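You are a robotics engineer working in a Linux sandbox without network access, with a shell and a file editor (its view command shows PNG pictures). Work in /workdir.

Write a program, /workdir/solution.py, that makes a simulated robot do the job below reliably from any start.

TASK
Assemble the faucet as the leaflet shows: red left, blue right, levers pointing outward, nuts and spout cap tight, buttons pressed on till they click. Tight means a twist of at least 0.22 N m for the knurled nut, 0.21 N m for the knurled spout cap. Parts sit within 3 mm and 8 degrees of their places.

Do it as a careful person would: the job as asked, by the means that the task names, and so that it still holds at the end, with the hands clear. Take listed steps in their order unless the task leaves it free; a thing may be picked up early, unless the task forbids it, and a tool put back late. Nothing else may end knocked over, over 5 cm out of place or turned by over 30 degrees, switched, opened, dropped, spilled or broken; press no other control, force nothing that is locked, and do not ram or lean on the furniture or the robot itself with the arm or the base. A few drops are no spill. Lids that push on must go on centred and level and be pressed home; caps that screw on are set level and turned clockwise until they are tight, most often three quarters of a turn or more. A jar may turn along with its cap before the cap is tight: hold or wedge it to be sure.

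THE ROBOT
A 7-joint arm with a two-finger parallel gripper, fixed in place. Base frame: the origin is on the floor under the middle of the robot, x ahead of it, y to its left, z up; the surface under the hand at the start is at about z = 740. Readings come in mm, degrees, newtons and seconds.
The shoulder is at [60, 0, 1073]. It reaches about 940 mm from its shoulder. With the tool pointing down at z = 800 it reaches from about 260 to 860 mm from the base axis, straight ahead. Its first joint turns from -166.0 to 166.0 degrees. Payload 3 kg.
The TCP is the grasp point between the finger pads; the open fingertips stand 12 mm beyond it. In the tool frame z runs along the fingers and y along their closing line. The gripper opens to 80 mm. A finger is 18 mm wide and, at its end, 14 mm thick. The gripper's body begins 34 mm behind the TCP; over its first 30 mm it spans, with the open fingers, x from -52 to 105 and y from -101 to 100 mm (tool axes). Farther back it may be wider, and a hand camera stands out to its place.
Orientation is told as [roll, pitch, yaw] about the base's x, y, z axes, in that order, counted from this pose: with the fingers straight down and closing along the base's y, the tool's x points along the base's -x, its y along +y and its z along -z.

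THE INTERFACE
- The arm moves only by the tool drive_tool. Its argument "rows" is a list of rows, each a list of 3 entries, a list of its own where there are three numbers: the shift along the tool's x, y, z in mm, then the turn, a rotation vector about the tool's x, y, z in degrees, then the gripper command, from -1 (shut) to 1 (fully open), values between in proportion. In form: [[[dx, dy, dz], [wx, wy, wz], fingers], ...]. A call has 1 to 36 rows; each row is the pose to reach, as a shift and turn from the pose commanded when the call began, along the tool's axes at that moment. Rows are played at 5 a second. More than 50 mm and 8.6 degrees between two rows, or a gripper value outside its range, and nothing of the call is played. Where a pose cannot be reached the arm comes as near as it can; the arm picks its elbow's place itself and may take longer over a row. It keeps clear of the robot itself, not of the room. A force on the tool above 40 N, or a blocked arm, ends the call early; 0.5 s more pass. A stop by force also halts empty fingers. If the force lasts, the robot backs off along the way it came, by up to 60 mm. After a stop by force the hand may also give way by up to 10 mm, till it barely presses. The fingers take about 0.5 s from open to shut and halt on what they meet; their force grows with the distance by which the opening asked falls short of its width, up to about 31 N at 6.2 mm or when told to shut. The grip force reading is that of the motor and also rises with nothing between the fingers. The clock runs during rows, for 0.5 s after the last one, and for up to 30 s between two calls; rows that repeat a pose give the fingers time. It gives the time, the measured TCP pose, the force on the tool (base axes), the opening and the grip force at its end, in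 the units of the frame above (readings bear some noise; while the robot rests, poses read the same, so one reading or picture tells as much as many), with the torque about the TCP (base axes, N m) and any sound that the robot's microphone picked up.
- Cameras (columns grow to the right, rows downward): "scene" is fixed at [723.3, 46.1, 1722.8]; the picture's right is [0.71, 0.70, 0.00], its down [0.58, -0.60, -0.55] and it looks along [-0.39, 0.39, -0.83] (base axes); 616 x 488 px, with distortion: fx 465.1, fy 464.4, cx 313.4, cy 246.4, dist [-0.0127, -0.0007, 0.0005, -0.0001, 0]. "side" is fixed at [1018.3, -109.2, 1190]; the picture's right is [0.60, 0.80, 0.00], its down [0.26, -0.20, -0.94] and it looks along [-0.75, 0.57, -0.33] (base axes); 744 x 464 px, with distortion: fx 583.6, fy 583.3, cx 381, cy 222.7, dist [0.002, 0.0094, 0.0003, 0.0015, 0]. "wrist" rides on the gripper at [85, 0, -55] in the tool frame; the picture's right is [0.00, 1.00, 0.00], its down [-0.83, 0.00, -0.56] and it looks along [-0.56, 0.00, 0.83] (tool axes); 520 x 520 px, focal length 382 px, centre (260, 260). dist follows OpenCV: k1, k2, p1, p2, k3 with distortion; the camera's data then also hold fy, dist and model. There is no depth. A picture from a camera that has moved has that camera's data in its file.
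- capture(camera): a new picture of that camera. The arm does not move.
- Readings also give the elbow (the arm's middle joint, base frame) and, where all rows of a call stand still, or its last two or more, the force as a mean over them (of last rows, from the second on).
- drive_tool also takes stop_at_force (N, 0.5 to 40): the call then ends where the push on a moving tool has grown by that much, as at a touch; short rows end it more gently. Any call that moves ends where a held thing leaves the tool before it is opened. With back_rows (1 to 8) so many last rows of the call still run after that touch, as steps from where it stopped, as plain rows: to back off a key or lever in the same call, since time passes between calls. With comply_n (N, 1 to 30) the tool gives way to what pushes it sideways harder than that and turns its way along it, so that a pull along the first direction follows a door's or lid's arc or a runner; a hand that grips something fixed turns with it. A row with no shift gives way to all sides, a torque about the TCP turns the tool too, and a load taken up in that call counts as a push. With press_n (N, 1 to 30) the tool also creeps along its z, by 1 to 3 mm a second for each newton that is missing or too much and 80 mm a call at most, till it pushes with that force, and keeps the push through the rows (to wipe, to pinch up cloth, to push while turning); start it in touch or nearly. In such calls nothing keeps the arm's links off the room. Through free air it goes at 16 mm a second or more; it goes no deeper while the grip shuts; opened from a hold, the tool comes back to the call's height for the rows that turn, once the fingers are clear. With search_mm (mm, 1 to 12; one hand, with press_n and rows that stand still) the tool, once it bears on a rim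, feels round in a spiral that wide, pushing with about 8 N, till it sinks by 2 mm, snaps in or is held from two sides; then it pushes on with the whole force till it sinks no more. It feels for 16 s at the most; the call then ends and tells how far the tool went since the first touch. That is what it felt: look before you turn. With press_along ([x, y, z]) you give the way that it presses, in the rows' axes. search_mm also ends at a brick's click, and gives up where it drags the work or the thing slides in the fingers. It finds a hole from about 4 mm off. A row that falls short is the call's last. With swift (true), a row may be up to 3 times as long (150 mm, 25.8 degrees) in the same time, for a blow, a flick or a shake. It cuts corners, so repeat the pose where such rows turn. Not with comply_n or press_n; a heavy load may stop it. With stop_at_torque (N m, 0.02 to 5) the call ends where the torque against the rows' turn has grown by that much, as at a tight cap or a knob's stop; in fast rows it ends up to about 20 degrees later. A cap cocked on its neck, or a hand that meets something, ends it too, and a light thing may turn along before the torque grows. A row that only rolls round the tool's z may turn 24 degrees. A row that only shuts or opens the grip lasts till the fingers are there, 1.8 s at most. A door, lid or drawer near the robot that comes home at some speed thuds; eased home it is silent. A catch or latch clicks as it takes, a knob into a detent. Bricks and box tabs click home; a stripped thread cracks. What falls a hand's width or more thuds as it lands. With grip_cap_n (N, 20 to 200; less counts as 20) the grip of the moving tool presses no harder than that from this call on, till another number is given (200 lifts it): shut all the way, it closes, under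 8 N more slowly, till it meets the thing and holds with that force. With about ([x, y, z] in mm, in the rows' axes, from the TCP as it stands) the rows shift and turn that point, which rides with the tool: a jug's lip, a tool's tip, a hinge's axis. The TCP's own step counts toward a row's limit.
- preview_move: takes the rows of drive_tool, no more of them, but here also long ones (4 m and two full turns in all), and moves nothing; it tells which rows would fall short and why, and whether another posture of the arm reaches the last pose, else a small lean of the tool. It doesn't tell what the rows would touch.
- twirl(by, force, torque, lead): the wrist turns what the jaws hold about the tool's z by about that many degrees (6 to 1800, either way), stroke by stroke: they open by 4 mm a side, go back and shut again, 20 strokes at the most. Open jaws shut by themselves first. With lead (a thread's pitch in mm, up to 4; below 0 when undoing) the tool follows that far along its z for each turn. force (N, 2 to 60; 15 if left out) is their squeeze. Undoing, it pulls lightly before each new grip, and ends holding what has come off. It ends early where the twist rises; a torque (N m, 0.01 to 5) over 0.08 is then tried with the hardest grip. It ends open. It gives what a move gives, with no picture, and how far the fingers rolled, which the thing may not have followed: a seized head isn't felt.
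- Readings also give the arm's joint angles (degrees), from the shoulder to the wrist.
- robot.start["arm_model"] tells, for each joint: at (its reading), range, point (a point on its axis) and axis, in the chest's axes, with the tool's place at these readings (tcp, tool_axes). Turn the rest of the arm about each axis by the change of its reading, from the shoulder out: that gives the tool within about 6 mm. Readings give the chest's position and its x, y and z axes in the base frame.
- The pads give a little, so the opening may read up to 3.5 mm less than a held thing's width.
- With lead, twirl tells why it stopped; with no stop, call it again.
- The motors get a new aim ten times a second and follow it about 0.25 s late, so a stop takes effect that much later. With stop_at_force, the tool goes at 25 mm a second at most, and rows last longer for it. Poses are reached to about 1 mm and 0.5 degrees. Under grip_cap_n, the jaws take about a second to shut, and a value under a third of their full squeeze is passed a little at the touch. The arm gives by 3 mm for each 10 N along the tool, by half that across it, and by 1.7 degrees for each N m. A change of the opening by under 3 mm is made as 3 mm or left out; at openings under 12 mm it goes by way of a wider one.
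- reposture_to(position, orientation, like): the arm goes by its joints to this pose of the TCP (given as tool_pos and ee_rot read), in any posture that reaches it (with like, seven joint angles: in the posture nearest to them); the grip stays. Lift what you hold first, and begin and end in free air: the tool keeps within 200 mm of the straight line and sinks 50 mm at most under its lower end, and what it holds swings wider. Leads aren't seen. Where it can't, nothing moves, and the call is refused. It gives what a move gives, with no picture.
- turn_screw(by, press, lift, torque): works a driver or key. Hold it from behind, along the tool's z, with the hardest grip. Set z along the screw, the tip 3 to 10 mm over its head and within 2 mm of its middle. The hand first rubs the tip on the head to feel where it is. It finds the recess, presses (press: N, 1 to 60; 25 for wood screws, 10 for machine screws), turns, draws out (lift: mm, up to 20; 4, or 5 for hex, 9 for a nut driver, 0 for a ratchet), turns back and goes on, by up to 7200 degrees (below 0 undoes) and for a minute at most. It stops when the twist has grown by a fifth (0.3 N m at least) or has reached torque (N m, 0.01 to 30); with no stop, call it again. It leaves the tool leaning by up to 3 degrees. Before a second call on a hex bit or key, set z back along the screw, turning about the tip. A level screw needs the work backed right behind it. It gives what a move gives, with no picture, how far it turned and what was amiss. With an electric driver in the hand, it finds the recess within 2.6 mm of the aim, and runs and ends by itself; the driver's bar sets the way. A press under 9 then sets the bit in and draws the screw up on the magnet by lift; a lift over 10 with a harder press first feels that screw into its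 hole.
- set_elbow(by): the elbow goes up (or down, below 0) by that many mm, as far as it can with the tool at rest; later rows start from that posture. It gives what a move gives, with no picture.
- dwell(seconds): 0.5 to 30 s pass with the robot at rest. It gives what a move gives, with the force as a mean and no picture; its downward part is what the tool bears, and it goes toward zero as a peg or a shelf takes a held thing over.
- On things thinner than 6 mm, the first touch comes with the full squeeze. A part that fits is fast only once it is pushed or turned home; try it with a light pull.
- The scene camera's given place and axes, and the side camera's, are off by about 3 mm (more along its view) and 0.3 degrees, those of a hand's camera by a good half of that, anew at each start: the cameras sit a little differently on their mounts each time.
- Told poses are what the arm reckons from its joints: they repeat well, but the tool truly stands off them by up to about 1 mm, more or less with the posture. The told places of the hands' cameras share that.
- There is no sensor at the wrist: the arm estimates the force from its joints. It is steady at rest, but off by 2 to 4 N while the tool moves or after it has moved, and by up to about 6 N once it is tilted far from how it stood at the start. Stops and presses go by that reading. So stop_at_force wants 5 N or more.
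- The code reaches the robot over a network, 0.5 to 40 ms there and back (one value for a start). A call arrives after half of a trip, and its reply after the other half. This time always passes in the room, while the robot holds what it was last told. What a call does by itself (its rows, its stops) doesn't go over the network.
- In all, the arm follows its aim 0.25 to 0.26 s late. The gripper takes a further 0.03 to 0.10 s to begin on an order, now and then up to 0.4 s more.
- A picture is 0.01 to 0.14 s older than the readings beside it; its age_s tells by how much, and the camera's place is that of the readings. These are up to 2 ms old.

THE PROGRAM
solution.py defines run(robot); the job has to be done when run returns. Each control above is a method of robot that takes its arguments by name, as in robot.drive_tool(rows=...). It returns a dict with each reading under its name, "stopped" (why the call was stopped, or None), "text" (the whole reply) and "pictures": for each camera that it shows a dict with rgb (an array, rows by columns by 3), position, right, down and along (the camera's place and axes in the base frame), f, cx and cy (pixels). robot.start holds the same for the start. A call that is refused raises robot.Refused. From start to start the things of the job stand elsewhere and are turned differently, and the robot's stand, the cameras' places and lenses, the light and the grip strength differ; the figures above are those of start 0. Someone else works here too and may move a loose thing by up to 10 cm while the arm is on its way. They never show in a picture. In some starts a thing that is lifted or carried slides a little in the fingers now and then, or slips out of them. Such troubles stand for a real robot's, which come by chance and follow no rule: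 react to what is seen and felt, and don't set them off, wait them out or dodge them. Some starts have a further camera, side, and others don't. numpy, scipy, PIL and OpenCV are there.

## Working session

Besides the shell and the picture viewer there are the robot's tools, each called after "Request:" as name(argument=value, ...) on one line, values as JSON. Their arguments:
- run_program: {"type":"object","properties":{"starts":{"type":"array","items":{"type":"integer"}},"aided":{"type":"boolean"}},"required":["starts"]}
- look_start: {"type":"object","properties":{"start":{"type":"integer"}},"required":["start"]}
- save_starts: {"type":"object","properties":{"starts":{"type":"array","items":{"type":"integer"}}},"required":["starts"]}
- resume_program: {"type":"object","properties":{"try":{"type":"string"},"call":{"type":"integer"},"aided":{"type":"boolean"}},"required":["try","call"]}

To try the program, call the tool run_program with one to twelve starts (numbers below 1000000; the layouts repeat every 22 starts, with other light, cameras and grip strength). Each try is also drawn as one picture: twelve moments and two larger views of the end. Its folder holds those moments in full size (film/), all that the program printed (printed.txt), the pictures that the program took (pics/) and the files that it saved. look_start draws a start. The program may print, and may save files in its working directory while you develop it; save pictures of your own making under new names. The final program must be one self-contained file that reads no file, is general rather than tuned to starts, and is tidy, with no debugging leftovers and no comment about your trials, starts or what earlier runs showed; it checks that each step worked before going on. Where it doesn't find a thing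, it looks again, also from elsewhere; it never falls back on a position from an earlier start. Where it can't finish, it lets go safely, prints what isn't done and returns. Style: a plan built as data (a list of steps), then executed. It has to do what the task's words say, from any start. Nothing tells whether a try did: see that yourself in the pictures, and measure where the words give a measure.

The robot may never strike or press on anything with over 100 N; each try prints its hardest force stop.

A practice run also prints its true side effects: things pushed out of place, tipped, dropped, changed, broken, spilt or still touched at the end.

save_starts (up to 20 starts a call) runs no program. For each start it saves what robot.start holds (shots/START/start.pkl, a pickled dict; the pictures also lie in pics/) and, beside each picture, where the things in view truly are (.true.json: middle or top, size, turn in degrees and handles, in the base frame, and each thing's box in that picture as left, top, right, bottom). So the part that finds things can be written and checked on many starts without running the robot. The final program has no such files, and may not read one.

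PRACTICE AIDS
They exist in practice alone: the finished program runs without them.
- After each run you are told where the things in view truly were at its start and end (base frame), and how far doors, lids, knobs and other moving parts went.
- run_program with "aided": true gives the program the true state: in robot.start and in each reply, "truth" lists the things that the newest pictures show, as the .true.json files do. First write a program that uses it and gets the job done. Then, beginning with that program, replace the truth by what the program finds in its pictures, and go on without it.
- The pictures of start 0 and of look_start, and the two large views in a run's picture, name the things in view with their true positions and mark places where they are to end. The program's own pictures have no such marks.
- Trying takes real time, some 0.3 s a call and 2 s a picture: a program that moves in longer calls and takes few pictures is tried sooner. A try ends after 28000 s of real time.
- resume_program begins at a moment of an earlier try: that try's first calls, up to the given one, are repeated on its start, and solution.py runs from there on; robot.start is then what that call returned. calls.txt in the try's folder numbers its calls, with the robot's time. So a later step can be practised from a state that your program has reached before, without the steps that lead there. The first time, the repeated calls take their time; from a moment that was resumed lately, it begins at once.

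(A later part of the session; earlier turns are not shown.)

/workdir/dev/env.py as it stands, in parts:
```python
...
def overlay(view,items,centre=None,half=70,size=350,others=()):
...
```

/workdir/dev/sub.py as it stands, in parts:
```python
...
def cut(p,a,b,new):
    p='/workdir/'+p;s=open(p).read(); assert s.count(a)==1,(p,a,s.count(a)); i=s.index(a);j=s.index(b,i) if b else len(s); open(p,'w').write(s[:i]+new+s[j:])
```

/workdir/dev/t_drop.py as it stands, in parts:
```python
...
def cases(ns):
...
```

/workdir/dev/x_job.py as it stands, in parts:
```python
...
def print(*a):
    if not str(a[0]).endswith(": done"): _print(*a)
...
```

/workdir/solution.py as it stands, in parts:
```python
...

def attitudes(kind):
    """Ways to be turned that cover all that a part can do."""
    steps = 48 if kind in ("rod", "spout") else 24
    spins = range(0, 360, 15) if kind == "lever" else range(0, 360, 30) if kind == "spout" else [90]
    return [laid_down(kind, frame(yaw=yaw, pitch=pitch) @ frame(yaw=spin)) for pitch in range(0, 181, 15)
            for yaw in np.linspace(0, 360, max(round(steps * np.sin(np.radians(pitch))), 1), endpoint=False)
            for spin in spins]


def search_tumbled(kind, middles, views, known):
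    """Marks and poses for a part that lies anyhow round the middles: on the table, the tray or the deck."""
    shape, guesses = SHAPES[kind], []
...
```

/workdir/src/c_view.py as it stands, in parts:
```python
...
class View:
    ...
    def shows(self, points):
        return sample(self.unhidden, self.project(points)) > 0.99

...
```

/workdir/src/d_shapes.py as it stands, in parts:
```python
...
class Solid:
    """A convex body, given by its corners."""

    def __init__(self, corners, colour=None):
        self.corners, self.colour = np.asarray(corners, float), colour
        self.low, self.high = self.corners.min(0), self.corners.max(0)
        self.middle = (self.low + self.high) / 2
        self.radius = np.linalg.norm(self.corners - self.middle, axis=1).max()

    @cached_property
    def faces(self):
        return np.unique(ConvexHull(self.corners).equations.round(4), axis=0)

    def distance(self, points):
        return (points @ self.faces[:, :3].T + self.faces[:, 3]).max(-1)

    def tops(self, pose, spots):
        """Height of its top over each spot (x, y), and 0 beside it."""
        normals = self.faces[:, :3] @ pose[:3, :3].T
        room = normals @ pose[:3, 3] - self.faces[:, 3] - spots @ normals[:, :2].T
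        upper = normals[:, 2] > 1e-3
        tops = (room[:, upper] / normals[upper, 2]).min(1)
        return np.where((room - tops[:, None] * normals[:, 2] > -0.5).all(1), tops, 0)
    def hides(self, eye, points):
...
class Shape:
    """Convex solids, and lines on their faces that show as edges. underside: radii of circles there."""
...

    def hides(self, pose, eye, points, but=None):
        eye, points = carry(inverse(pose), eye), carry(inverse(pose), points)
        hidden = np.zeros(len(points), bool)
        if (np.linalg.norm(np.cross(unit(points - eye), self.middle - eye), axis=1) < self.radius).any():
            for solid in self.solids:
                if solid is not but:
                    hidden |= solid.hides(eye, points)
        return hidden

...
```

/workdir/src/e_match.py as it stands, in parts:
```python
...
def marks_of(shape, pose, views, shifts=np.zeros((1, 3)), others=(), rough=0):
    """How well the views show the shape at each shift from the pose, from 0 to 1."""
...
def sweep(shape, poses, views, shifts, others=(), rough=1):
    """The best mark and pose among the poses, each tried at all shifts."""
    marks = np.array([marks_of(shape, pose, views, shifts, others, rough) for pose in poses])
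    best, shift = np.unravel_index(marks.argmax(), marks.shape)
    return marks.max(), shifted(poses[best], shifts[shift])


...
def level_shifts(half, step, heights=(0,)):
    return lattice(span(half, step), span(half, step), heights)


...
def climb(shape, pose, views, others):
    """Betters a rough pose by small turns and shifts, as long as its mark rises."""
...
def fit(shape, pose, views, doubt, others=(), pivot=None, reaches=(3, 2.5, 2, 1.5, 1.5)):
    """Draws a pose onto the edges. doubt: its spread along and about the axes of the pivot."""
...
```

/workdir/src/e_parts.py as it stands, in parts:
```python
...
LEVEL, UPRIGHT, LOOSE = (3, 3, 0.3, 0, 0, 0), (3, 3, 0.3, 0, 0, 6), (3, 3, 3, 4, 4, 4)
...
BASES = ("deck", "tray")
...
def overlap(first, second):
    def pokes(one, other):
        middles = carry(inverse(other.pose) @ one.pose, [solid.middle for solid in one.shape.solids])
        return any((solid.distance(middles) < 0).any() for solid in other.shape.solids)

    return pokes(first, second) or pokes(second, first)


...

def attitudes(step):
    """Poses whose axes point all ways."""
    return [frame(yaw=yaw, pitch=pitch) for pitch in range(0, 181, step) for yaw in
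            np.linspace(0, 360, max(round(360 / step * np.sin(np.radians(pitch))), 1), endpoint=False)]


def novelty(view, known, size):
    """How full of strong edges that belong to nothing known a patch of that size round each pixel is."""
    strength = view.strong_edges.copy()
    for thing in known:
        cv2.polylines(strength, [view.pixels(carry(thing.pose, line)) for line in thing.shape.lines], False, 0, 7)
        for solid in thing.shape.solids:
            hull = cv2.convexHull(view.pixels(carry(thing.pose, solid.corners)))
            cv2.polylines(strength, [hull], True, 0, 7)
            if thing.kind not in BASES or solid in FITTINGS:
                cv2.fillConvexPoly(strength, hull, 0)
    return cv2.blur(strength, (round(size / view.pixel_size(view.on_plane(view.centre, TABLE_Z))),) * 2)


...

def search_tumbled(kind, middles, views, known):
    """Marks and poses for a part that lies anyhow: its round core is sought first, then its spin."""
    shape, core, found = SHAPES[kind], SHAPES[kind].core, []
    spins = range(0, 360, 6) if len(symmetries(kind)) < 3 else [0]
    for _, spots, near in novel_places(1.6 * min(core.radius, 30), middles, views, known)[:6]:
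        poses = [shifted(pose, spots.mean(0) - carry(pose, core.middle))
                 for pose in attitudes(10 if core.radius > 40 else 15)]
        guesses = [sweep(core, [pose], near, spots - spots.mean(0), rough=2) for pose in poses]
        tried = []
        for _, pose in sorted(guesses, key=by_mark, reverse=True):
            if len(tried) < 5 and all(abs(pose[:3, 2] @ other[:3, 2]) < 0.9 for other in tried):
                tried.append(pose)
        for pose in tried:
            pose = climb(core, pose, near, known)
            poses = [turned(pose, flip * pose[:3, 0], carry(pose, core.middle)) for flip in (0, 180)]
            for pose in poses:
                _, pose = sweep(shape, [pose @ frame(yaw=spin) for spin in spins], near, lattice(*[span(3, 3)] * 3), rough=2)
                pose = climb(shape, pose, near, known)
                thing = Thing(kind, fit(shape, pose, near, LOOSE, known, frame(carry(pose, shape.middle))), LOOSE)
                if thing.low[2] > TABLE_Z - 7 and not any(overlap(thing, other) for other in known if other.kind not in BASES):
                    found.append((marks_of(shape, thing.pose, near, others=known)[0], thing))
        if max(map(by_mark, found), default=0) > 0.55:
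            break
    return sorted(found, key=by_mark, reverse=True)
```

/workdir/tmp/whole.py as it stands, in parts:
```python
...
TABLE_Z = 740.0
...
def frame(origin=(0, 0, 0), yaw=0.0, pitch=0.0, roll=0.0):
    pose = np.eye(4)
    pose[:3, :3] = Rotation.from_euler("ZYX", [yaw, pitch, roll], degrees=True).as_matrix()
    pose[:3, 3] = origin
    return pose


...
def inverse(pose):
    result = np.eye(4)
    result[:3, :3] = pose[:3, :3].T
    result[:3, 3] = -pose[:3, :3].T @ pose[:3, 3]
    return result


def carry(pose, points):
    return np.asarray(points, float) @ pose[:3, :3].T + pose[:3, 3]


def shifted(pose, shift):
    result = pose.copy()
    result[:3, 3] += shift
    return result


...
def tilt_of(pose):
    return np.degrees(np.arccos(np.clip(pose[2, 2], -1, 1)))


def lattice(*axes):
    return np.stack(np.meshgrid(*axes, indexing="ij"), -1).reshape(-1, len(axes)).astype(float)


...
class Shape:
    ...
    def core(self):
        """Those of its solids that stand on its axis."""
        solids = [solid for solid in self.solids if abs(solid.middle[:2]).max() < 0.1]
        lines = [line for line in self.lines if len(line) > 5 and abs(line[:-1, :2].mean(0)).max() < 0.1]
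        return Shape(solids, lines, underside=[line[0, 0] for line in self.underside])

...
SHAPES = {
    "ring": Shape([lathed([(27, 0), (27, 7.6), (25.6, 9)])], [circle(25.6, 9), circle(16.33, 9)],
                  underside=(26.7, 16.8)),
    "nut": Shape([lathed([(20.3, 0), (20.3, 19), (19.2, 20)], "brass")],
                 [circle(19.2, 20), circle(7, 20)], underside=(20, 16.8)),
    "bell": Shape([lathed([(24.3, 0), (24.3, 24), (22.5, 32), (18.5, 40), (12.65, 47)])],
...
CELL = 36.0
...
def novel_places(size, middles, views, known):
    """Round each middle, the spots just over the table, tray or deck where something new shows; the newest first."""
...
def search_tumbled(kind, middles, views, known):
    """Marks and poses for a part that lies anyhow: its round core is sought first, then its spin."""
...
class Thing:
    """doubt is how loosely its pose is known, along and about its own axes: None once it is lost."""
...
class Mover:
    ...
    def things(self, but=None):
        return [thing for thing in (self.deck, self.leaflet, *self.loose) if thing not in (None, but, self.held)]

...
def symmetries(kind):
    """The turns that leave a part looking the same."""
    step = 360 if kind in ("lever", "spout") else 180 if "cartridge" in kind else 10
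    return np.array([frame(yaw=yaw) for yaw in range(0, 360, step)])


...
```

```bash
cd /workdir; cat dev/build.py dev/env.py dev/tail.py dev/x_job.py dev/x_drop.py dev/t_drop.py dev/sub.py
```

```text
import glob,sys
parts=[open(f).read().strip('\n') for f in sorted(glob.glob('/workdir/src/*.py'))]
for f in sys.argv[1:]: parts.append(open(f'/workdir/dev/{f}.py').read().strip('\n'))
open('/workdir/solution.py','w').write('\n\n\n'.join(parts)+'\n')
import glob,sys,pickle,json,time
sys.path.insert(0,'/workdir/tmp');sys.path.insert(0,'/workdir/dev')
from mont import mont
def source():
    parts=[open(f).read().strip('\n') for f in sorted(glob.glob('/workdir/src/*.py'))]
    return '\n\n\n'.join(parts)+'\n'
open('/workdir/tmp/whole.py','w').write(source())
exec(compile(source(),'/workdir/tmp/whole.py','exec'))
np.set_printoptions(suppress=True,precision=2,linewidth=200)
def oldview(run,name,mount):
    p=pickle.load(open(f'/workdir/runs/{run}_start0/{name}.pkl','rb'))
    T=np.eye(4);T[:3,:3]=p['R'];T[:3,3]=p['tool_pos']
    return View(p,T,mount,p.get('opening',80))
def overlay(view,items,centre=None,half=70,size=350,others=()):
    uv0=view.project(centre) if centre is not None else np.array([260,260.])
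    s=size/(2*half)
    M=np.array([[s,0,size/2-s*uv0[0]],[0,s,size/2-s*uv0[1]]])
    im=cv2.warpAffine((255*(view.rgb[...,::-1]/255.)**0.75).astype(np.uint8),M,(size,size),flags=cv2.INTER_CUBIC)
    for shape,pose in items:
        sk=shape.sketch(pose,view,7*view.pixel_size(pose[:3,3])/s,others)
        for u in view.project(sk.points)@M[:,:2].T+M[:,2]:
            if abs(u).max()<5000: cv2.circle(im,(int(u[0]*16),int(u[1]*16)),12,(0,255,0),-1,cv2.LINE_AA,4)
    return im
def angles(p): return Rotation.from_matrix(p[:3,:3]).as_euler('ZYX',degrees=True)
class Run:
    def __init__(s,name):
        s.dir=sorted(glob.glob(f'/workdir/runs/{name}'))[-1]
        s.L=pickle.load(open(s.dir+'/log.pkl','rb'));s.calls=s.L['calls'];s.cache={}
        s.state=s.L.get('state');s.mount=s.state['mount'] if s.state else CAMERA_MOUNT
        s.start=int(s.dir.split('start')[-1])
    def view(s,k,mount=None):
        i,tool,op=s.L['views'][k];p=dict(s.calls[i][2]['pic']);p['rgb']=cv2.imdecode(p['rgb'],1)
        v=View(p,tool,s.mount if mount is None else mount,op);v.index=i;v.truth=s.calls[i][2].get('truth');return v
    def at(s,call):
        ks=[k for k,v in enumerate(s.L['views']) if v[0]<call];return s.view(ks[-1])
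    def thing(s,kind): return [t[1] for t in s.state['things'] if t[0]==kind][0]
def bgr(v): return v.rgb[...,::-1].copy()
def rpose(e): r,p,y=e['ee_rot'];return tool_frame(e['tool_pos'],y,p,r)
def calls(r,a,b):
    for k in range(a-1,min(b,len(r.calls))):
        n,kw,e=r.calls[k]
        if n in('capture','preview_move'): print(k+1,n,e.get('would fall short','')[:120]);continue
        o={x:(np.round(v,2).tolist() if x=='press_along' else v) for x,v in kw.items() if x!='rows'}
        print(k+1,n[:5],len(kw.get('rows',[])),o or '',e['clock'],e['tool_pos'],e['ee_rot'],'F',e['force'],'T',e['torque'],e['opening'],e['grip_force'],(e['stopped'] or '')[:40],e.get('heard') or '')
NAMES={'base ring':'ring','knurled nut':'nut','bell cover':'bell','lever handle':'lever','knurled spout cap':'cap','lift rod':'rod','parts board':'tray'}
def true_pose(o):
    kind=NAMES.get(o['name'],o['name']);c=np.array(o['centre'],float)
    yaw=o['yaw']+(-90 if kind in('spout','red cartridge','blue cartridge') else 0)
    p=frame(yaw=yaw,pitch=o['tilt'] if kind=='spout' else 0)
    if 'cartridge' in kind and o['tilt']>60: p=frame(yaw=o['yaw']-90,pitch=90)@frame(yaw=90)
    return kind,shifted(p,c-carry(p,SHAPES[kind].middle))
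class FakeRobot:
    def __init__(s,start): s.start=start
def offline(layout):
    from truth import things as truths
    S=pickle.load(open(f'/workdir/shots/{layout}/start.pkl','rb'));j=Fitter(FakeRobot(S));v=View(S['pictures']['scene'])
    import os
    f=f'/workdir/tmp/deck{layout}.pkl'
    if not os.path.exists(f):
        d=deck_guesses(v)[0][1];pickle.dump((d,find_leaflet(d,[v])[1]),open(f,'wb'))
    d,l=pickle.load(open(f,'rb'));j.deck=Thing('deck',d);j.leaflet=Thing('leaflet',l)
    j.loose=[Thing(*true_pose(o)) for o in truths(layout) if NAMES.get(o['name'],o['name']) in PINCHES]
    rod=[o for o in truths(layout) if o['name']=='lift rod'][0]
    tray=Thing('tray',frame((*rod['centre'][:2],740),rod['yaw']));j.loose.append(tray)
    j.work_area=cv2.convexHull(np.array([t.middle[:2] for t in j.things()],np.float32))
    for t in j.loose: t.doubt=[s for s in STANCES if s.kind==t.kind][int(tilt_of(t.pose)>60)].doubt
    return j
def job_at(r,state,joints=None):
    S=dict(r.L['start']);j=Fitter(FakeRobot(S))
    j.arm.mount, j.work_area = state["mount"], state["area"]; j.loose = []
    for kind, pose, seated, i in state["things"]:
        t = Thing(kind, pose, STANCES[i].doubt if isinstance(i, int) else i); t.seated = seated
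        if kind in ("deck", "leaflet"): setattr(j, kind, t)
        else: j.loose.append(t)
    return j
def state_of(r,name): return [v[1] for v in r.L['states'].values() if v[0]==name][0]
# ======================= development harness =======================
import pickle as _pickle, time as _time, traceback as _tb
np.set_printoptions(suppress=True, precision=2, linewidth=200)
LOG = {"calls": [], "views": [], "notes": []}
def _slim(r): return {k: v for k, v in r.items() if k not in ("pictures",)}
class _Proxy:
    def __init__(s, r): s._r = r; s.start = r.start; s.Refused = r.Refused; LOG["start"] = _slim(r.start)
    def __getattr__(s, n):
        f = getattr(s._r, n)
        def g(**kw):
            t = _time.time()
            if len(LOG['calls']) > 1700: raise RuntimeError('too many calls')
            r = f(**kw); e = _slim(r); e["real"] = _time.time() - t
            for cam, p in (r.get("pictures") or {}).items():
                e["pic"] = dict(p, rgb=cv2.imencode(".png", np.asarray(p["rgb"]))[1], cam=cam)
            LOG["calls"].append((n, kw, e))
            why = str(r.get("stopped") or "")
            dull = ("stop_at_torque" in kw and "torque" in why) or "changed by as much" in why or "rose to the torque" in why or not why
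            if not dull or r.get("heard") not in (None, ["snap"], "snap"):
                print(f"   [{len(LOG['calls'])}] {n[:5]}: {why[:60]} heard={r.get('heard')} pos={r.get('tool_pos')} op={r.get('opening')}")
            return r
        return g
_photo = Arm.photograph
def _photograph(self):
    v = _photo(self); v.index = len(LOG["calls"]) - 1
    LOG["views"].append((v.index, v.tool, v.opening)); return v
Arm.photograph = _photograph
def note(*a):
    print(f"[{len(LOG['calls'])}]", *a)
def _state(job):
    return dict(mount=job.arm.mount, area=job.work_area, things=[(t.kind, t.pose, t.seated, t.doubt) for t in (job.deck, job.leaflet, *job.loose) if t])
def _wrap(body):
    def run(robot):
        t = _time.time()
        try: body(_Proxy(robot))
        except Exception: print(_tb.format_exc())
        finally:
            _pickle.dump(LOG, open("log.pkl", "wb"))
            print("real", round(_time.time() - t), "cpu", round(_time.process_time()), "calls", len(LOG["calls"]), "pics", len(LOG["views"]))
    return run
LOG["marks"] = []; LOG["states"] = {}
def _spy(cls, name, tell):
    f = getattr(cls, name)
    def g(self, *a, **k):
        before = tell(self, None, None, *a)
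        r = f(self, *a, **k); tell(self, before, r, *a); return r
    setattr(cls, name, g)
def _grasp(self, before, r):
    if before is None: return self.grip.grasp
    now = self.grip.grasp
    d = difference(inverse(before), inverse(now)); rot = inverse(before)[:3, :3]
    LOG["marks"].append(("grasp", len(LOG["calls"]), self.held.kind, before, now, r))
    tcp = carry(inverse(now) @ before, [0, 0, 0])
    if np.linalg.norm(tcp) > 1 or np.linalg.norm(d[1]) > 1.5: note("  in hand", self.held.kind, tcp.round(1), (rot @ d[1]).round(1))
_spy(Handler, "check_grasp", _grasp)
def _rec(self, before, r, part, views):
    if before is None: return part.pose
    m = marks_of(part.shape, part.pose, views, others=self.things(part))[0]; d = part.pose[:3, 3] - before[:3, 3]
    LOG["marks"].append(("recognise", len(LOG["calls"]), part.kind, before, part.pose, m))
    if m < 0.4 or np.linalg.norm(d) > 3: note("  saw", part.kind, round(m, 2), d.round(1))
_spy(Surveyor, "recognise", _rec)
def _seat(self, before, r, part, step, *_):
    if before is None: return 1
    home = self.seat(step, step.home); d = difference(home, part.pose)
    LOG["marks"].append(("seat", len(LOG["calls"]), part.kind, home, part.pose, r, _state(self)))
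    if r and (d[0][2] > 2 or np.linalg.norm(d[1]) > 4): note("  seat", part.kind, d[0].round(1), d[1].round(1))
_spy(Fitter, "find_on_seat", _seat)
def _pick(self, before, r, part, views, grips):
    if before is None:
        LOG["marks"].append(("pick", len(LOG["calls"]), part.kind, [tuple(g) for g in grips], _state(self))); return 1
_spy(Handler, "pick", _pick)
def _hunt(self, before, r, part):
    if before is None: return part.pose
    note("  hunted", part.kind, (part.pose[:3, 3] - before[:3, 3]).round(), "tilt", tilt_of(part.pose).round())
_spy(Surveyor, "hunt", _hunt)
def _load(j, state):
    j.arm.mount, j.work_area = state["mount"], state["area"]; j.loose = []
    for kind, pose, seated, i in state["things"]:
        t = Thing(kind, pose, STANCES[i].doubt if isinstance(i, int) else i); t.seated = seated
        if kind in ("deck", "leaflet"): setattr(j, kind, t)
        else: j.loose.append(t)

def _wind(self, before, r, part, step):
    if before is None: return 1
    if not 1080 < part.wound < 1130: note("  wound", round(part.wound))
_spy(Fitter, "wind", _wind)
def _stock(self, before, r):
    if before is None: return 1
    LOG["state"] = _state(self); LOG["survey"] = len(LOG["views"])
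    if self.missing(): note("missing", self.missing())
_spy(Surveyor, "take_stock", _stock)
def _step(self, before, r, step):
    if before is None:
        LOG["states"][len(LOG["calls"])] = (step.name, _state(self)); return 1
    if step is PLAN[-1]: note("ALL DONE")
_spy(Fitter, "carry_out", _step)
_print = print
def print(*a):
    if not str(a[0]).endswith(": done"): _print(*a)
run = _wrap(run)
NAMES={'base ring':'ring','knurled nut':'nut','bell cover':'bell','lever handle':'lever','knurled spout cap':'cap','lift rod':'rod'}
def body(robot):
    j = Fitter(robot); arm = j.arm
    j.take_stock(); LOG["state"] = _state(j); LOG["drops"] = []
    rng = np.random.default_rng(int(abs(j.deck.pose[0, 3]) * 1000))
    parts = [p for p in j.loose if p.kind != "tray"]; tray = [p for p in j.loose if p.kind == "tray"]
    parts = [parts[k] for k in rng.permutation(len(parts))]
    parts.sort(key=lambda p: p.kind not in ("rod", "spout"))
    for n, part in enumerate(parts):
        try:
            views = j.inspect(part)
            if not j.pick(part, views, j.grips_for(part, [shifted(part.pose, 150 * UP)], 2.0)): continue
            mode = rng.choice(["deck", "table", "tilt"], p=[0.4, 0.15, 0.45]) if n > 1 else "table"
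            spots = j.free_spots(part)
            spot = carry(j.deck.pose, [rng.uniform(-130, 130), rng.uniform(-55, 10), 0]) if mode == "deck" else spots[rng.integers(len(spots))]
            z = 925 if mode == "deck" else 850
            pitch = tool_angles(arm.pose)[1] + (rng.choice([-1, 1]) * rng.uniform(45, 65) if mode == "tilt" else 0)
            goals = [tool_frame([*spot[:2], z + 25], bearing(spot) + yaw, np.clip(pitch, -65, 65)) for yaw in rng.permutation([0, 30, -30, 60, -60, 90, -90, 180, 150])]
            goals.sort(key=lambda g: arm.strain(g[None])[0] > 0.5)
            if j.go_to_one_of(goals[:4]) is None: j.set_aside(); continue
            part.put(j.held_pose()); j.held = None
            arm.fingers = 1.0
            arm.drive([shifted(arm.pose, k * 22 * towards(a)) for a in [rng.uniform(0, 360)] for k in (1, 2, 3)])
            arm.robot.dwell(seconds=2)
            j.loose.remove(part); spot = part.middle * [1, 1, 0] + TABLE_Z * UP
            first = len(LOG["views"])
            views, _ = next(j.search_rounds(spot))
            truth = [o for c in LOG["calls"][-12:] for o in c[2].get("truth") or [] if NAMES.get(o["name"], o["name"]) == part.kind]
            truth = [o for o in truth if all(np.linalg.norm(t.middle - o["centre"]) > 12 for t in j.loose if t.kind == part.kind)]
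            o = min(truth, key=lambda o: np.linalg.norm((o["centre"] - spot)[:2])) if truth else None
            LOG["drops"].append((part.kind, spot, list(range(first, len(LOG["views"]))), _state(j), o, len(LOG["calls"])))
            note(part.kind, mode, o and (np.round(o["centre"] - spot).astype(int).tolist(), o["tilt"]))
            if o:
                pose = frame(yaw=o["yaw"], roll=o["tilt"]); part.put(shifted(pose, o["centre"] - carry(pose, part.shape.middle))); j.loose.append(part)
        except Trouble as e:
            note(part.kind, e); j.recover()
run = _wrap(body)
from env import *
def cases(ns):
  for n in ns:
    if n==17:
        r=Run('018_start17');ks=[k for k,v in enumerate(r.L['views']) if v[0]>733][:24]
        j=job_at(r,state_of(r,'spout'));j.loose=[t for t in j.loose if t.kind!='spout'];spot=np.array([608.,-438,740])
        yield n,'spout',spot,views_of(spot,[r.view(k) for k in ks],4),j,dict(centre=[639,-466,771],tilt=93);continue
    r=Run(f'019_start{n}')
    for kind,spot,ks,st,o,c in r.L['drops']:
        if o and abs(o['centre']-spot)[:2].max()<150:
            yield n,kind,spot,[r.view(k) for k in ks],job_at(r,st),o
if __name__=='__main__':
  for n,kind,spot,views,j,o in cases(map(int,sys.argv[1:])):
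    t=time.time();known=j.things()
    U=search(kind,2,j.table_cells(views,spot+level_shifts(150,CELL)),views,known)
    F=search_tumbled(kind,spot+level_shifts(110,3*CELL),views,known)
    def say(F): return [(round(float(m),2),int(np.linalg.norm(th.middle-o['centre'])),int(tilt_of(th.pose))) for m,th in F]
    print(n,kind,len(views),'z',int(o['centre'][2]),'tilt',o['tilt'],'U',say(U),'T',say(F[:3]),round(time.time()-t),flush=True)
def sub(p,a,b):
    p='/workdir/'+p;s=open(p).read(); assert s.count(a)==1,(p,a,s.count(a)); open(p,'w').write(s.replace(a,b))
def cut(p,a,b,new):
    p='/workdir/'+p;s=open(p).read(); assert s.count(a)==1,(p,a,s.count(a)); i=s.index(a);j=s.index(b,i) if b else len(s); open(p,'w').write(s[:i]+new+s[j:])
```

```bash
cd /workdir/dev; export OMP_NUM_THREADS=1; cat > q.py <<'E'
from t_drop import *
for n,kind,spot,views,j,o in cases([17]):
    known=j.things()
    P=novel_places(1.6*min(SHAPES[kind].core.radius,30),spot+level_shifts(110,3*CELL),views,known)
    for v,s,near in P[:6]: print(round(v,2),len(s),s.mean(0),s.min(0),s.max(0),len(near))
    F=search_tumbled(kind,spot+level_shifts(110,3*CELL),views,known)
    for m,t in F[:5]: print(m,t.middle,tilt_of(t.pose))
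    ims=[overlay(v,[(F[0][1].shape,F[0][1].pose)],np.array(o['centre'],float),half=110,size=440) for v in views]
    cv2.imwrite('/workdir/tmp/a.png',np.vstack([np.hstack(ims[:2]),np.hstack(ims[2:4])]))
E
time python3 q.py
```

```text
0.31 1500 [ 642.45 -514.26  766.4 ] [ 620. -540.  749.] [ 662. -492.  789.] 3
0.28 2170 [ 634.24 -444.41  778.79] [ 599. -492.  749.] [ 659. -411.  804.] 3
0.24 313 [ 664.4  -517.24  766.14] [ 662. -543.  744.] [ 671. -492.  789.] 3
0.14 443 [ 663.31 -452.42  768.33] [ 662. -492.  744.] [ 665. -408.  789.] 3
0.12 1829 [ 586.83 -319.52  763.98] [ 554. -342.  744.] [ 617. -300.  824.] 3
0.27662566146240797 [ 641.97 -431.86  759.82] 90.53924971226253
0.2315785704198694 [ 542.2  -323.9   803.08] 59.1258107360326
0.19811073379089544 [ 645.18 -499.69  770.95] 5.929518844812951
0.18113670769825585 [ 675.05 -503.98  808.74] 92.97733532200661
0.1629551457401864 [ 662.13 -539.36  770.73] 82.0959181807675
real	1m16.090s
user	1m14.603s
sys	0m2.354s
```

View /workdir/tmp/a.png

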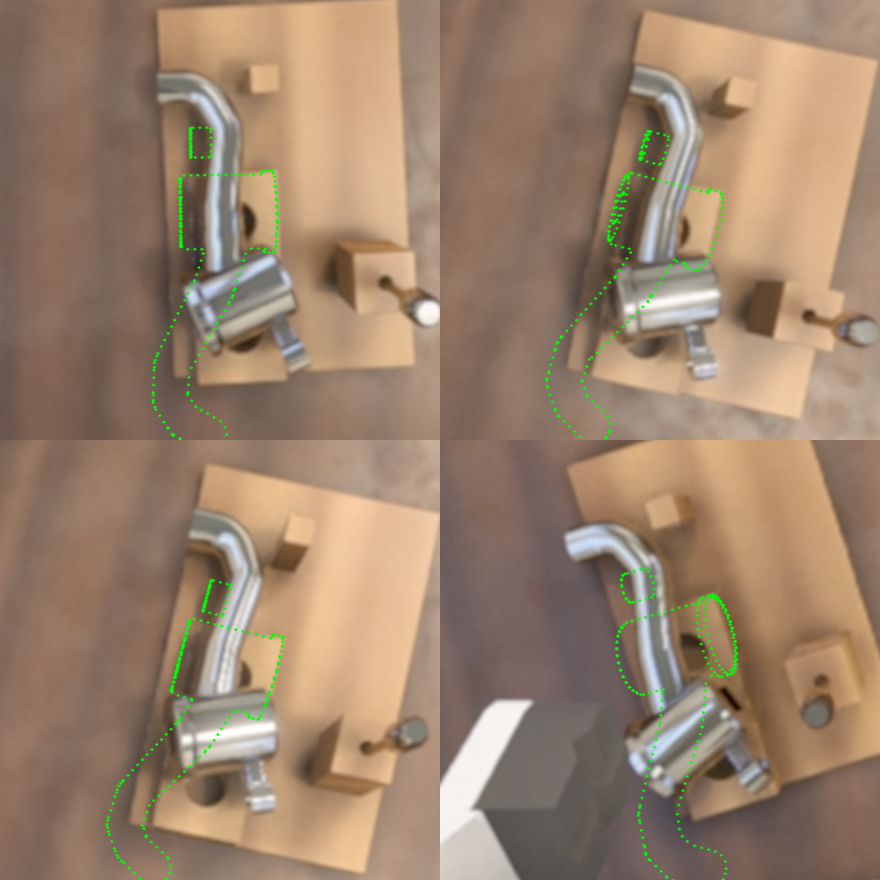

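```bash
cd /workdir/dev; export OMP_NUM_THREADS=1; cat > q.py <<'E'
from sub import *
cut('src/e_parts.py','def attitudes(step):','def novelty(','''def attitudes(kind):
    """Coarse poses for all the ways in which the part may lie."""
    if kind in ("lever", "spout"):
        return [frame(yaw=yaw, pitch=pitch, roll=roll) for yaw, pitch, roll in
                lattice(range(0, 360, 8), [0], range(0, 360, 30))]
    step = 10 if SHAPES[kind].radius > 40 else 15
    return [frame(yaw=yaw, pitch=pitch) for pitch in range(0, 181, step) for yaw in
            np.linspace(0, 360, max(round(360 / step * np.sin(np.radians(pitch))), 1), endpoint=False)]


''')
cut('src/e_parts.py','def search_tumbled(',None,'''def angle_between(kind, first, second):
    turns = (inverse(first) @ second @ symmetries(kind))[:, :3, :3]
    return np.degrees(Rotation.from_matrix(turns).magnitude().min())


def search_tumbled(kind, middles, views, known):
    """Marks and poses for a part that lies anyhow, where something new shows."""
    shape, found = SHAPES[kind], []
    spins = range(0, 180, 10) if "cartridge" in kind else [0]
    for _, spots, near in novel_places(1.6 * min(shape.hub.radius, 30), middles, views, known)[:6]:
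        poses = [shifted(pose, spots.mean(0) - carry(pose, shape.hub.middle)) for pose in attitudes(kind)]
        guesses = [sweep(shape, [pose], near, spots - spots.mean(0), rough=2) for pose in poses]
        tried = []
        for _, pose in sorted(guesses, key=by_mark, reverse=True):
            if len(tried) < 8 and all(angle_between(kind, pose, other) > 25 for other in tried):
                tried.append(pose)
        for pose in tried:
            pose = climb(shape, pose, near, known)
            _, pose = sweep(shape, [pose @ frame(yaw=spin) for spin in spins], near, np.zeros((1, 3)))
            thing = Thing(kind, fit(shape, pose, near, LOOSE, known, frame(carry(pose, shape.middle))), LOOSE)
            if thing.low[2] > TABLE_Z - 7 and not any(overlap(thing, other) for other in known
                                                      if other.kind not in BASES):
                found.append((marks_of(shape, thing.pose, near, others=known)[0], thing))
    return sorted(found, key=by_mark, reverse=True)
''')
cut('src/d_shapes.py','    @cached_property\n    def core(self):','    def hides(self, pose, eye, points, but=None):','''    @cached_property
    def hub(self):
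        """Those of its solids that stand on its axis."""
        return Shape([solid for solid in self.solids if abs(solid.middle[:2]).max() < 0.1])

''')
E
python3 q.py; (python3 t_drop.py 17 2 6 > ../tmp/o1 2>&1 &) ; timeout 570 python3 t_drop.py 7 13 > ../tmp/o2 2>&1; cat ../tmp/o1 ../tmp/o2
```

```text
17 spout 4 z 771 tilt 93 U [] T [(0.41, 6, 96), (0.41, 3, 91), (0.38, 18, 165)] 85
2 rod 3 z 745 tilt 86 U [] T [(0.71, 1, 88), (0.71, 1, 88), (0.71, 1, 88)] 19
2 spout 3 z 765 tilt 19 U [(0.64, 2, 19)] T [(0.65, 1, 17), (0.63, 1, 18), (0.62, 1, 18)] 88
2 bell 3 z 835 tilt 0 U [] T [(0.71, 0, 1), (0.71, 0, 1), (0.7, 0, 1)] 12
2 nut 3 z 761 tilt 90 U [(0.39, 13, 0)] T [(0.7, 1, 88), (0.66, 0, 90), (0.52, 8, 144)] 47
2 ring 3 z 744 tilt 0 U [(0.76, 0, 0)] T [(0.77, 2, 171), (0.77, 2, 172), (0.77, 2, 171)] 33
2 lever 3 z 750 tilt 90 U [(0.42, 1, 0)] T [(0.6, 0, 98), (0.6, 0, 98), (0.53, 3, 101)] 61
2 blue button 3 z 749 tilt 90 U [(0.57, 4, 0)] T [(0.78, 1, 83), (0.78, 1, 84), (0.61, 1, 30)] 24
2 red button 3 z 746 tilt 0 U [(0.86, 1, 0)] T [(0.87, 1, 5), (0.87, 1, 4), (0.86, 1, 5)] 22
2 ring 3 z 744 tilt 180 U [(0.88, 245, 0), (0.51, 2, 0)] T [(0.88, 245, 0), (0.88, 245, 0), (0.86, 248, 178)] 51
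2 bell 3 z 865 tilt 49 U [] T [(0.62, 0, 49), (0.62, 0, 49), (0.62, 0, 49)] 11
2 blue cartridge 3 z 750 tilt 90 U [(0.4, 0, 89)] T [(0.47, 0, 90), (0.33, 4, 112), (0.32, 1, 106)] 88
7 rod 3 z 745 tilt 86 U [(0.33, 206, 0)] T [(0.63, 1, 87), (0.63, 1, 87), (0.63, 1, 87)] 13
7 spout 3 z 765 tilt 19 U [(0.64, 1, 17)] T [(0.66, 2, 18), (0.58, 2, 18), (0.56, 4, 20)] 76
7 ring 3 z 816 tilt 0 U [] T [(0.75, 1, 0), (0.75, 1, 0), (0.75, 1, 0)] 33
7 lever 3 z 749 tilt 25 U [] T [(0.45, 5, 124), (0.44, 6, 124), (0.41, 5, 126)] 55
7 ring 3 z 744 tilt 0 U [(0.82, 0, 0)] T [(0.81, 0, 2), (0.81, 1, 1), (0.81, 1, 1)] 25
7 blue cartridge 3 z 750 tilt 90 U [(0.53, 0, 89)] T [(0.56, 0, 90), (0.52, 0, 92), (0.09, 66, 174)] 72
7 nut 3 z 822 tilt 0 U [(0.57, 202, 0)] T [(0.8, 0, 0), (0.8, 0, 1), (0.8, 1, 0)] 17
7 lever 3 z 749 tilt 180 U [(0.72, 0, 0)] T [(0.77, 0, 177), (0.76, 0, 174), (0.75, 0, 172)] 63
7 red cartridge 3 z 852 tilt 0 U [] T [(0.63, 0, 0), (0.63, 0, 0), (0.63, 0, 0)] 18
7 red button 3 z 746 tilt 0 U [(0.85, 0, 0)] T [(0.86, 1, 4), (0.85, 1, 2), (0.85, 1, 4)] 20
7 blue button 3 z 746 tilt 0 U [(0.91, 0, 0)] T [(0.12, 234, 83), (0.11, 186, 89), (0.1, 61, 73)] 25
13 rod 3 z 745 tilt 86 U [] T [(0.68, 0, 88), (0.68, 1, 90), (0.68, 0, 88)] 24
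13 spout 3 z 765 tilt 19 U [] T [(0.67, 1, 18), (0.67, 1, 18), (0.32, 76, 89)] 97
13 cap 3 z 750 tilt 0 U [(0.65, 0, 0)] T [(0.71, 1, 3), (0.7, 1, 3), (0.69, 2, 3)] 7
```

```bash
cd /workdir/dev; sleep 200; cat ../tmp/o1 | tail -12; tail -3 ../tmp/o2; pkill -f t_drop; cat x_nut.py | head -30; grep -n "" ../runs/018_start17/calls.txt | sed -n '725,742p' | cut -c1-150
```

```text
2 ring 3 z 744 tilt 0 U [(0.76, 0, 0)] T [(0.77, 2, 171), (0.77, 2, 172), (0.77, 2, 171)] 33
2 lever 3 z 750 tilt 90 U [(0.42, 1, 0)] T [(0.6, 0, 98), (0.6, 0, 98), (0.53, 3, 101)] 61
2 blue button 3 z 749 tilt 90 U [(0.57, 4, 0)] T [(0.78, 1, 83), (0.78, 1, 84), (0.61, 1, 30)] 24
2 red button 3 z 746 tilt 0 U [(0.86, 1, 0)] T [(0.87, 1, 5), (0.87, 1, 4), (0.86, 1, 5)] 22
2 ring 3 z 744 tilt 180 U [(0.88, 245, 0), (0.51, 2, 0)] T [(0.88, 245, 0), (0.88, 245, 0), (0.86, 248, 178)] 51
2 bell 3 z 865 tilt 49 U [] T [(0.62, 0, 49), (0.62, 0, 49), (0.62, 0, 49)] 11
2 blue cartridge 3 z 750 tilt 90 U [(0.4, 0, 89)] T [(0.47, 0, 90), (0.33, 4, 112), (0.32, 1, 106)] 88
2 red cartridge 3 z 750 tilt 90 U [(0.38, 0, 90)] T [(0.41, 0, 89), (0.32, 3, 98), (0.31, 3, 99)] 78
6 spout 3 z 765 tilt 19 U [(0.56, 1, 18)] T [(0.56, 1, 18), (0.56, 1, 18), (0.55, 1, 18)] 91
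6 rod 3 z 745 tilt 86 U [] T [(0.64, 2, 88), (0.64, 2, 88), (0.63, 2, 88)] 23
6 nut 3 z 750 tilt 0 U [(0.9, 0, 0)] T [(0.9, 0, 1), (0.9, 0, 1), (0.9, 0, 1)] 29
6 ring 3 z 744 tilt 0 U [(0.85, 1, 0)] T [(0.86, 2, 177), (0.86, 2, 176), (0.86, 2, 177)] 39
13 rod 3 z 745 tilt 86 U [] T [(0.68, 0, 88), (0.68, 1, 90), (0.68, 0, 88)] 24
13 spout 3 z 765 tilt 19 U [] T [(0.67, 1, 18), (0.67, 1, 18), (0.32, 76, 89)] 97
13 cap 3 z 750 tilt 0 U [(0.65, 0, 0)] T [(0.71, 1, 3), (0.7, 1, 3), (0.69, 2, 3)] 7
def body(robot):
    print([k for k in robot.start if k != 'pictures'])
    old = _pickle.load(open('/workdir/runs/014_start5/log.pkl', 'rb'))
    robot.start.setdefault('arm_model', old['start']['arm_model']); del old
    arm = Arm(robot); arm.fingers = -1.0
    def nut():
        t = robot.capture(camera='scene').get('truth') or []
        return [(o['yaw'], o['centre'][2]) for o in t if 'nut' in o['name'] and o['centre'][2] > 800]
    def tell(s): print(s, 'yaw', arm.reading['ee_rot'][2], 'Tz', arm.reading['torque'][2], 'grip', arm.reading['grip_force'], 'nut', nut(), str(arm.reading['stopped'])[:18])
    def turn(a, step, **o):
        p = arm.pose
        return arm.follow([turned(p, -a * UP, p[:3, 3])], turn=step, **o)
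    home = arm.pose
    def again(**o):
        arm.open(54); arm.follow([home]); arm.settle(home, 0.8); arm.fingers = -1.0; arm.drive([arm.pose] * 6, **o)
    tell('start')
    turn(30, 5); tell('30')
    for k in range(5):
        turn(5, 2.5); tell('5')
    again(grip_cap_n=20); tell('cap20')
    turn(20, 2, stop_at_torque=0.3); tell('stop.3')
    again(); turn(20, 2, stop_at_torque=0.5); tell('stop.5')
    again(); turn(20, 2); tell('slip20')
    again(grip_cap_n=200); tell('full')
    turn(20, 2, stop_at_torque=0.5); tell('stop.5')
    again(); turn(20, 2, stop_at_torque=0.7); tell('stop.7')
    again(); turn(20, 2); tell('slip full')
    arm.open(54); tell('open')
run = _wrap(body)
725:725 1111.9 s capture
726:726 1113.0 s drive_tool
727:727 1115.9 s drive_tool
728:728 1117.2 s drive_tool
729:729 1118.5 s drive_tool
730:730 1119.4 s drive_tool
731:731 1119.4 s preview_move
732:732 1121.3 s drive_tool
733:733 1122.6 s drive_tool
734:734 1123.5 s drive_tool
735:735 1123.8 s preview_move
736:736 1128.7 s drive_tool
737:737 1130.8 s drive_tool
738:738 1132.1 s drive_tool
739:739 1133.1 s dwell
740:740 1133.1 s capture
741:741 1133.2 s preview_move
742:742 1135.7 s drive_tool
```

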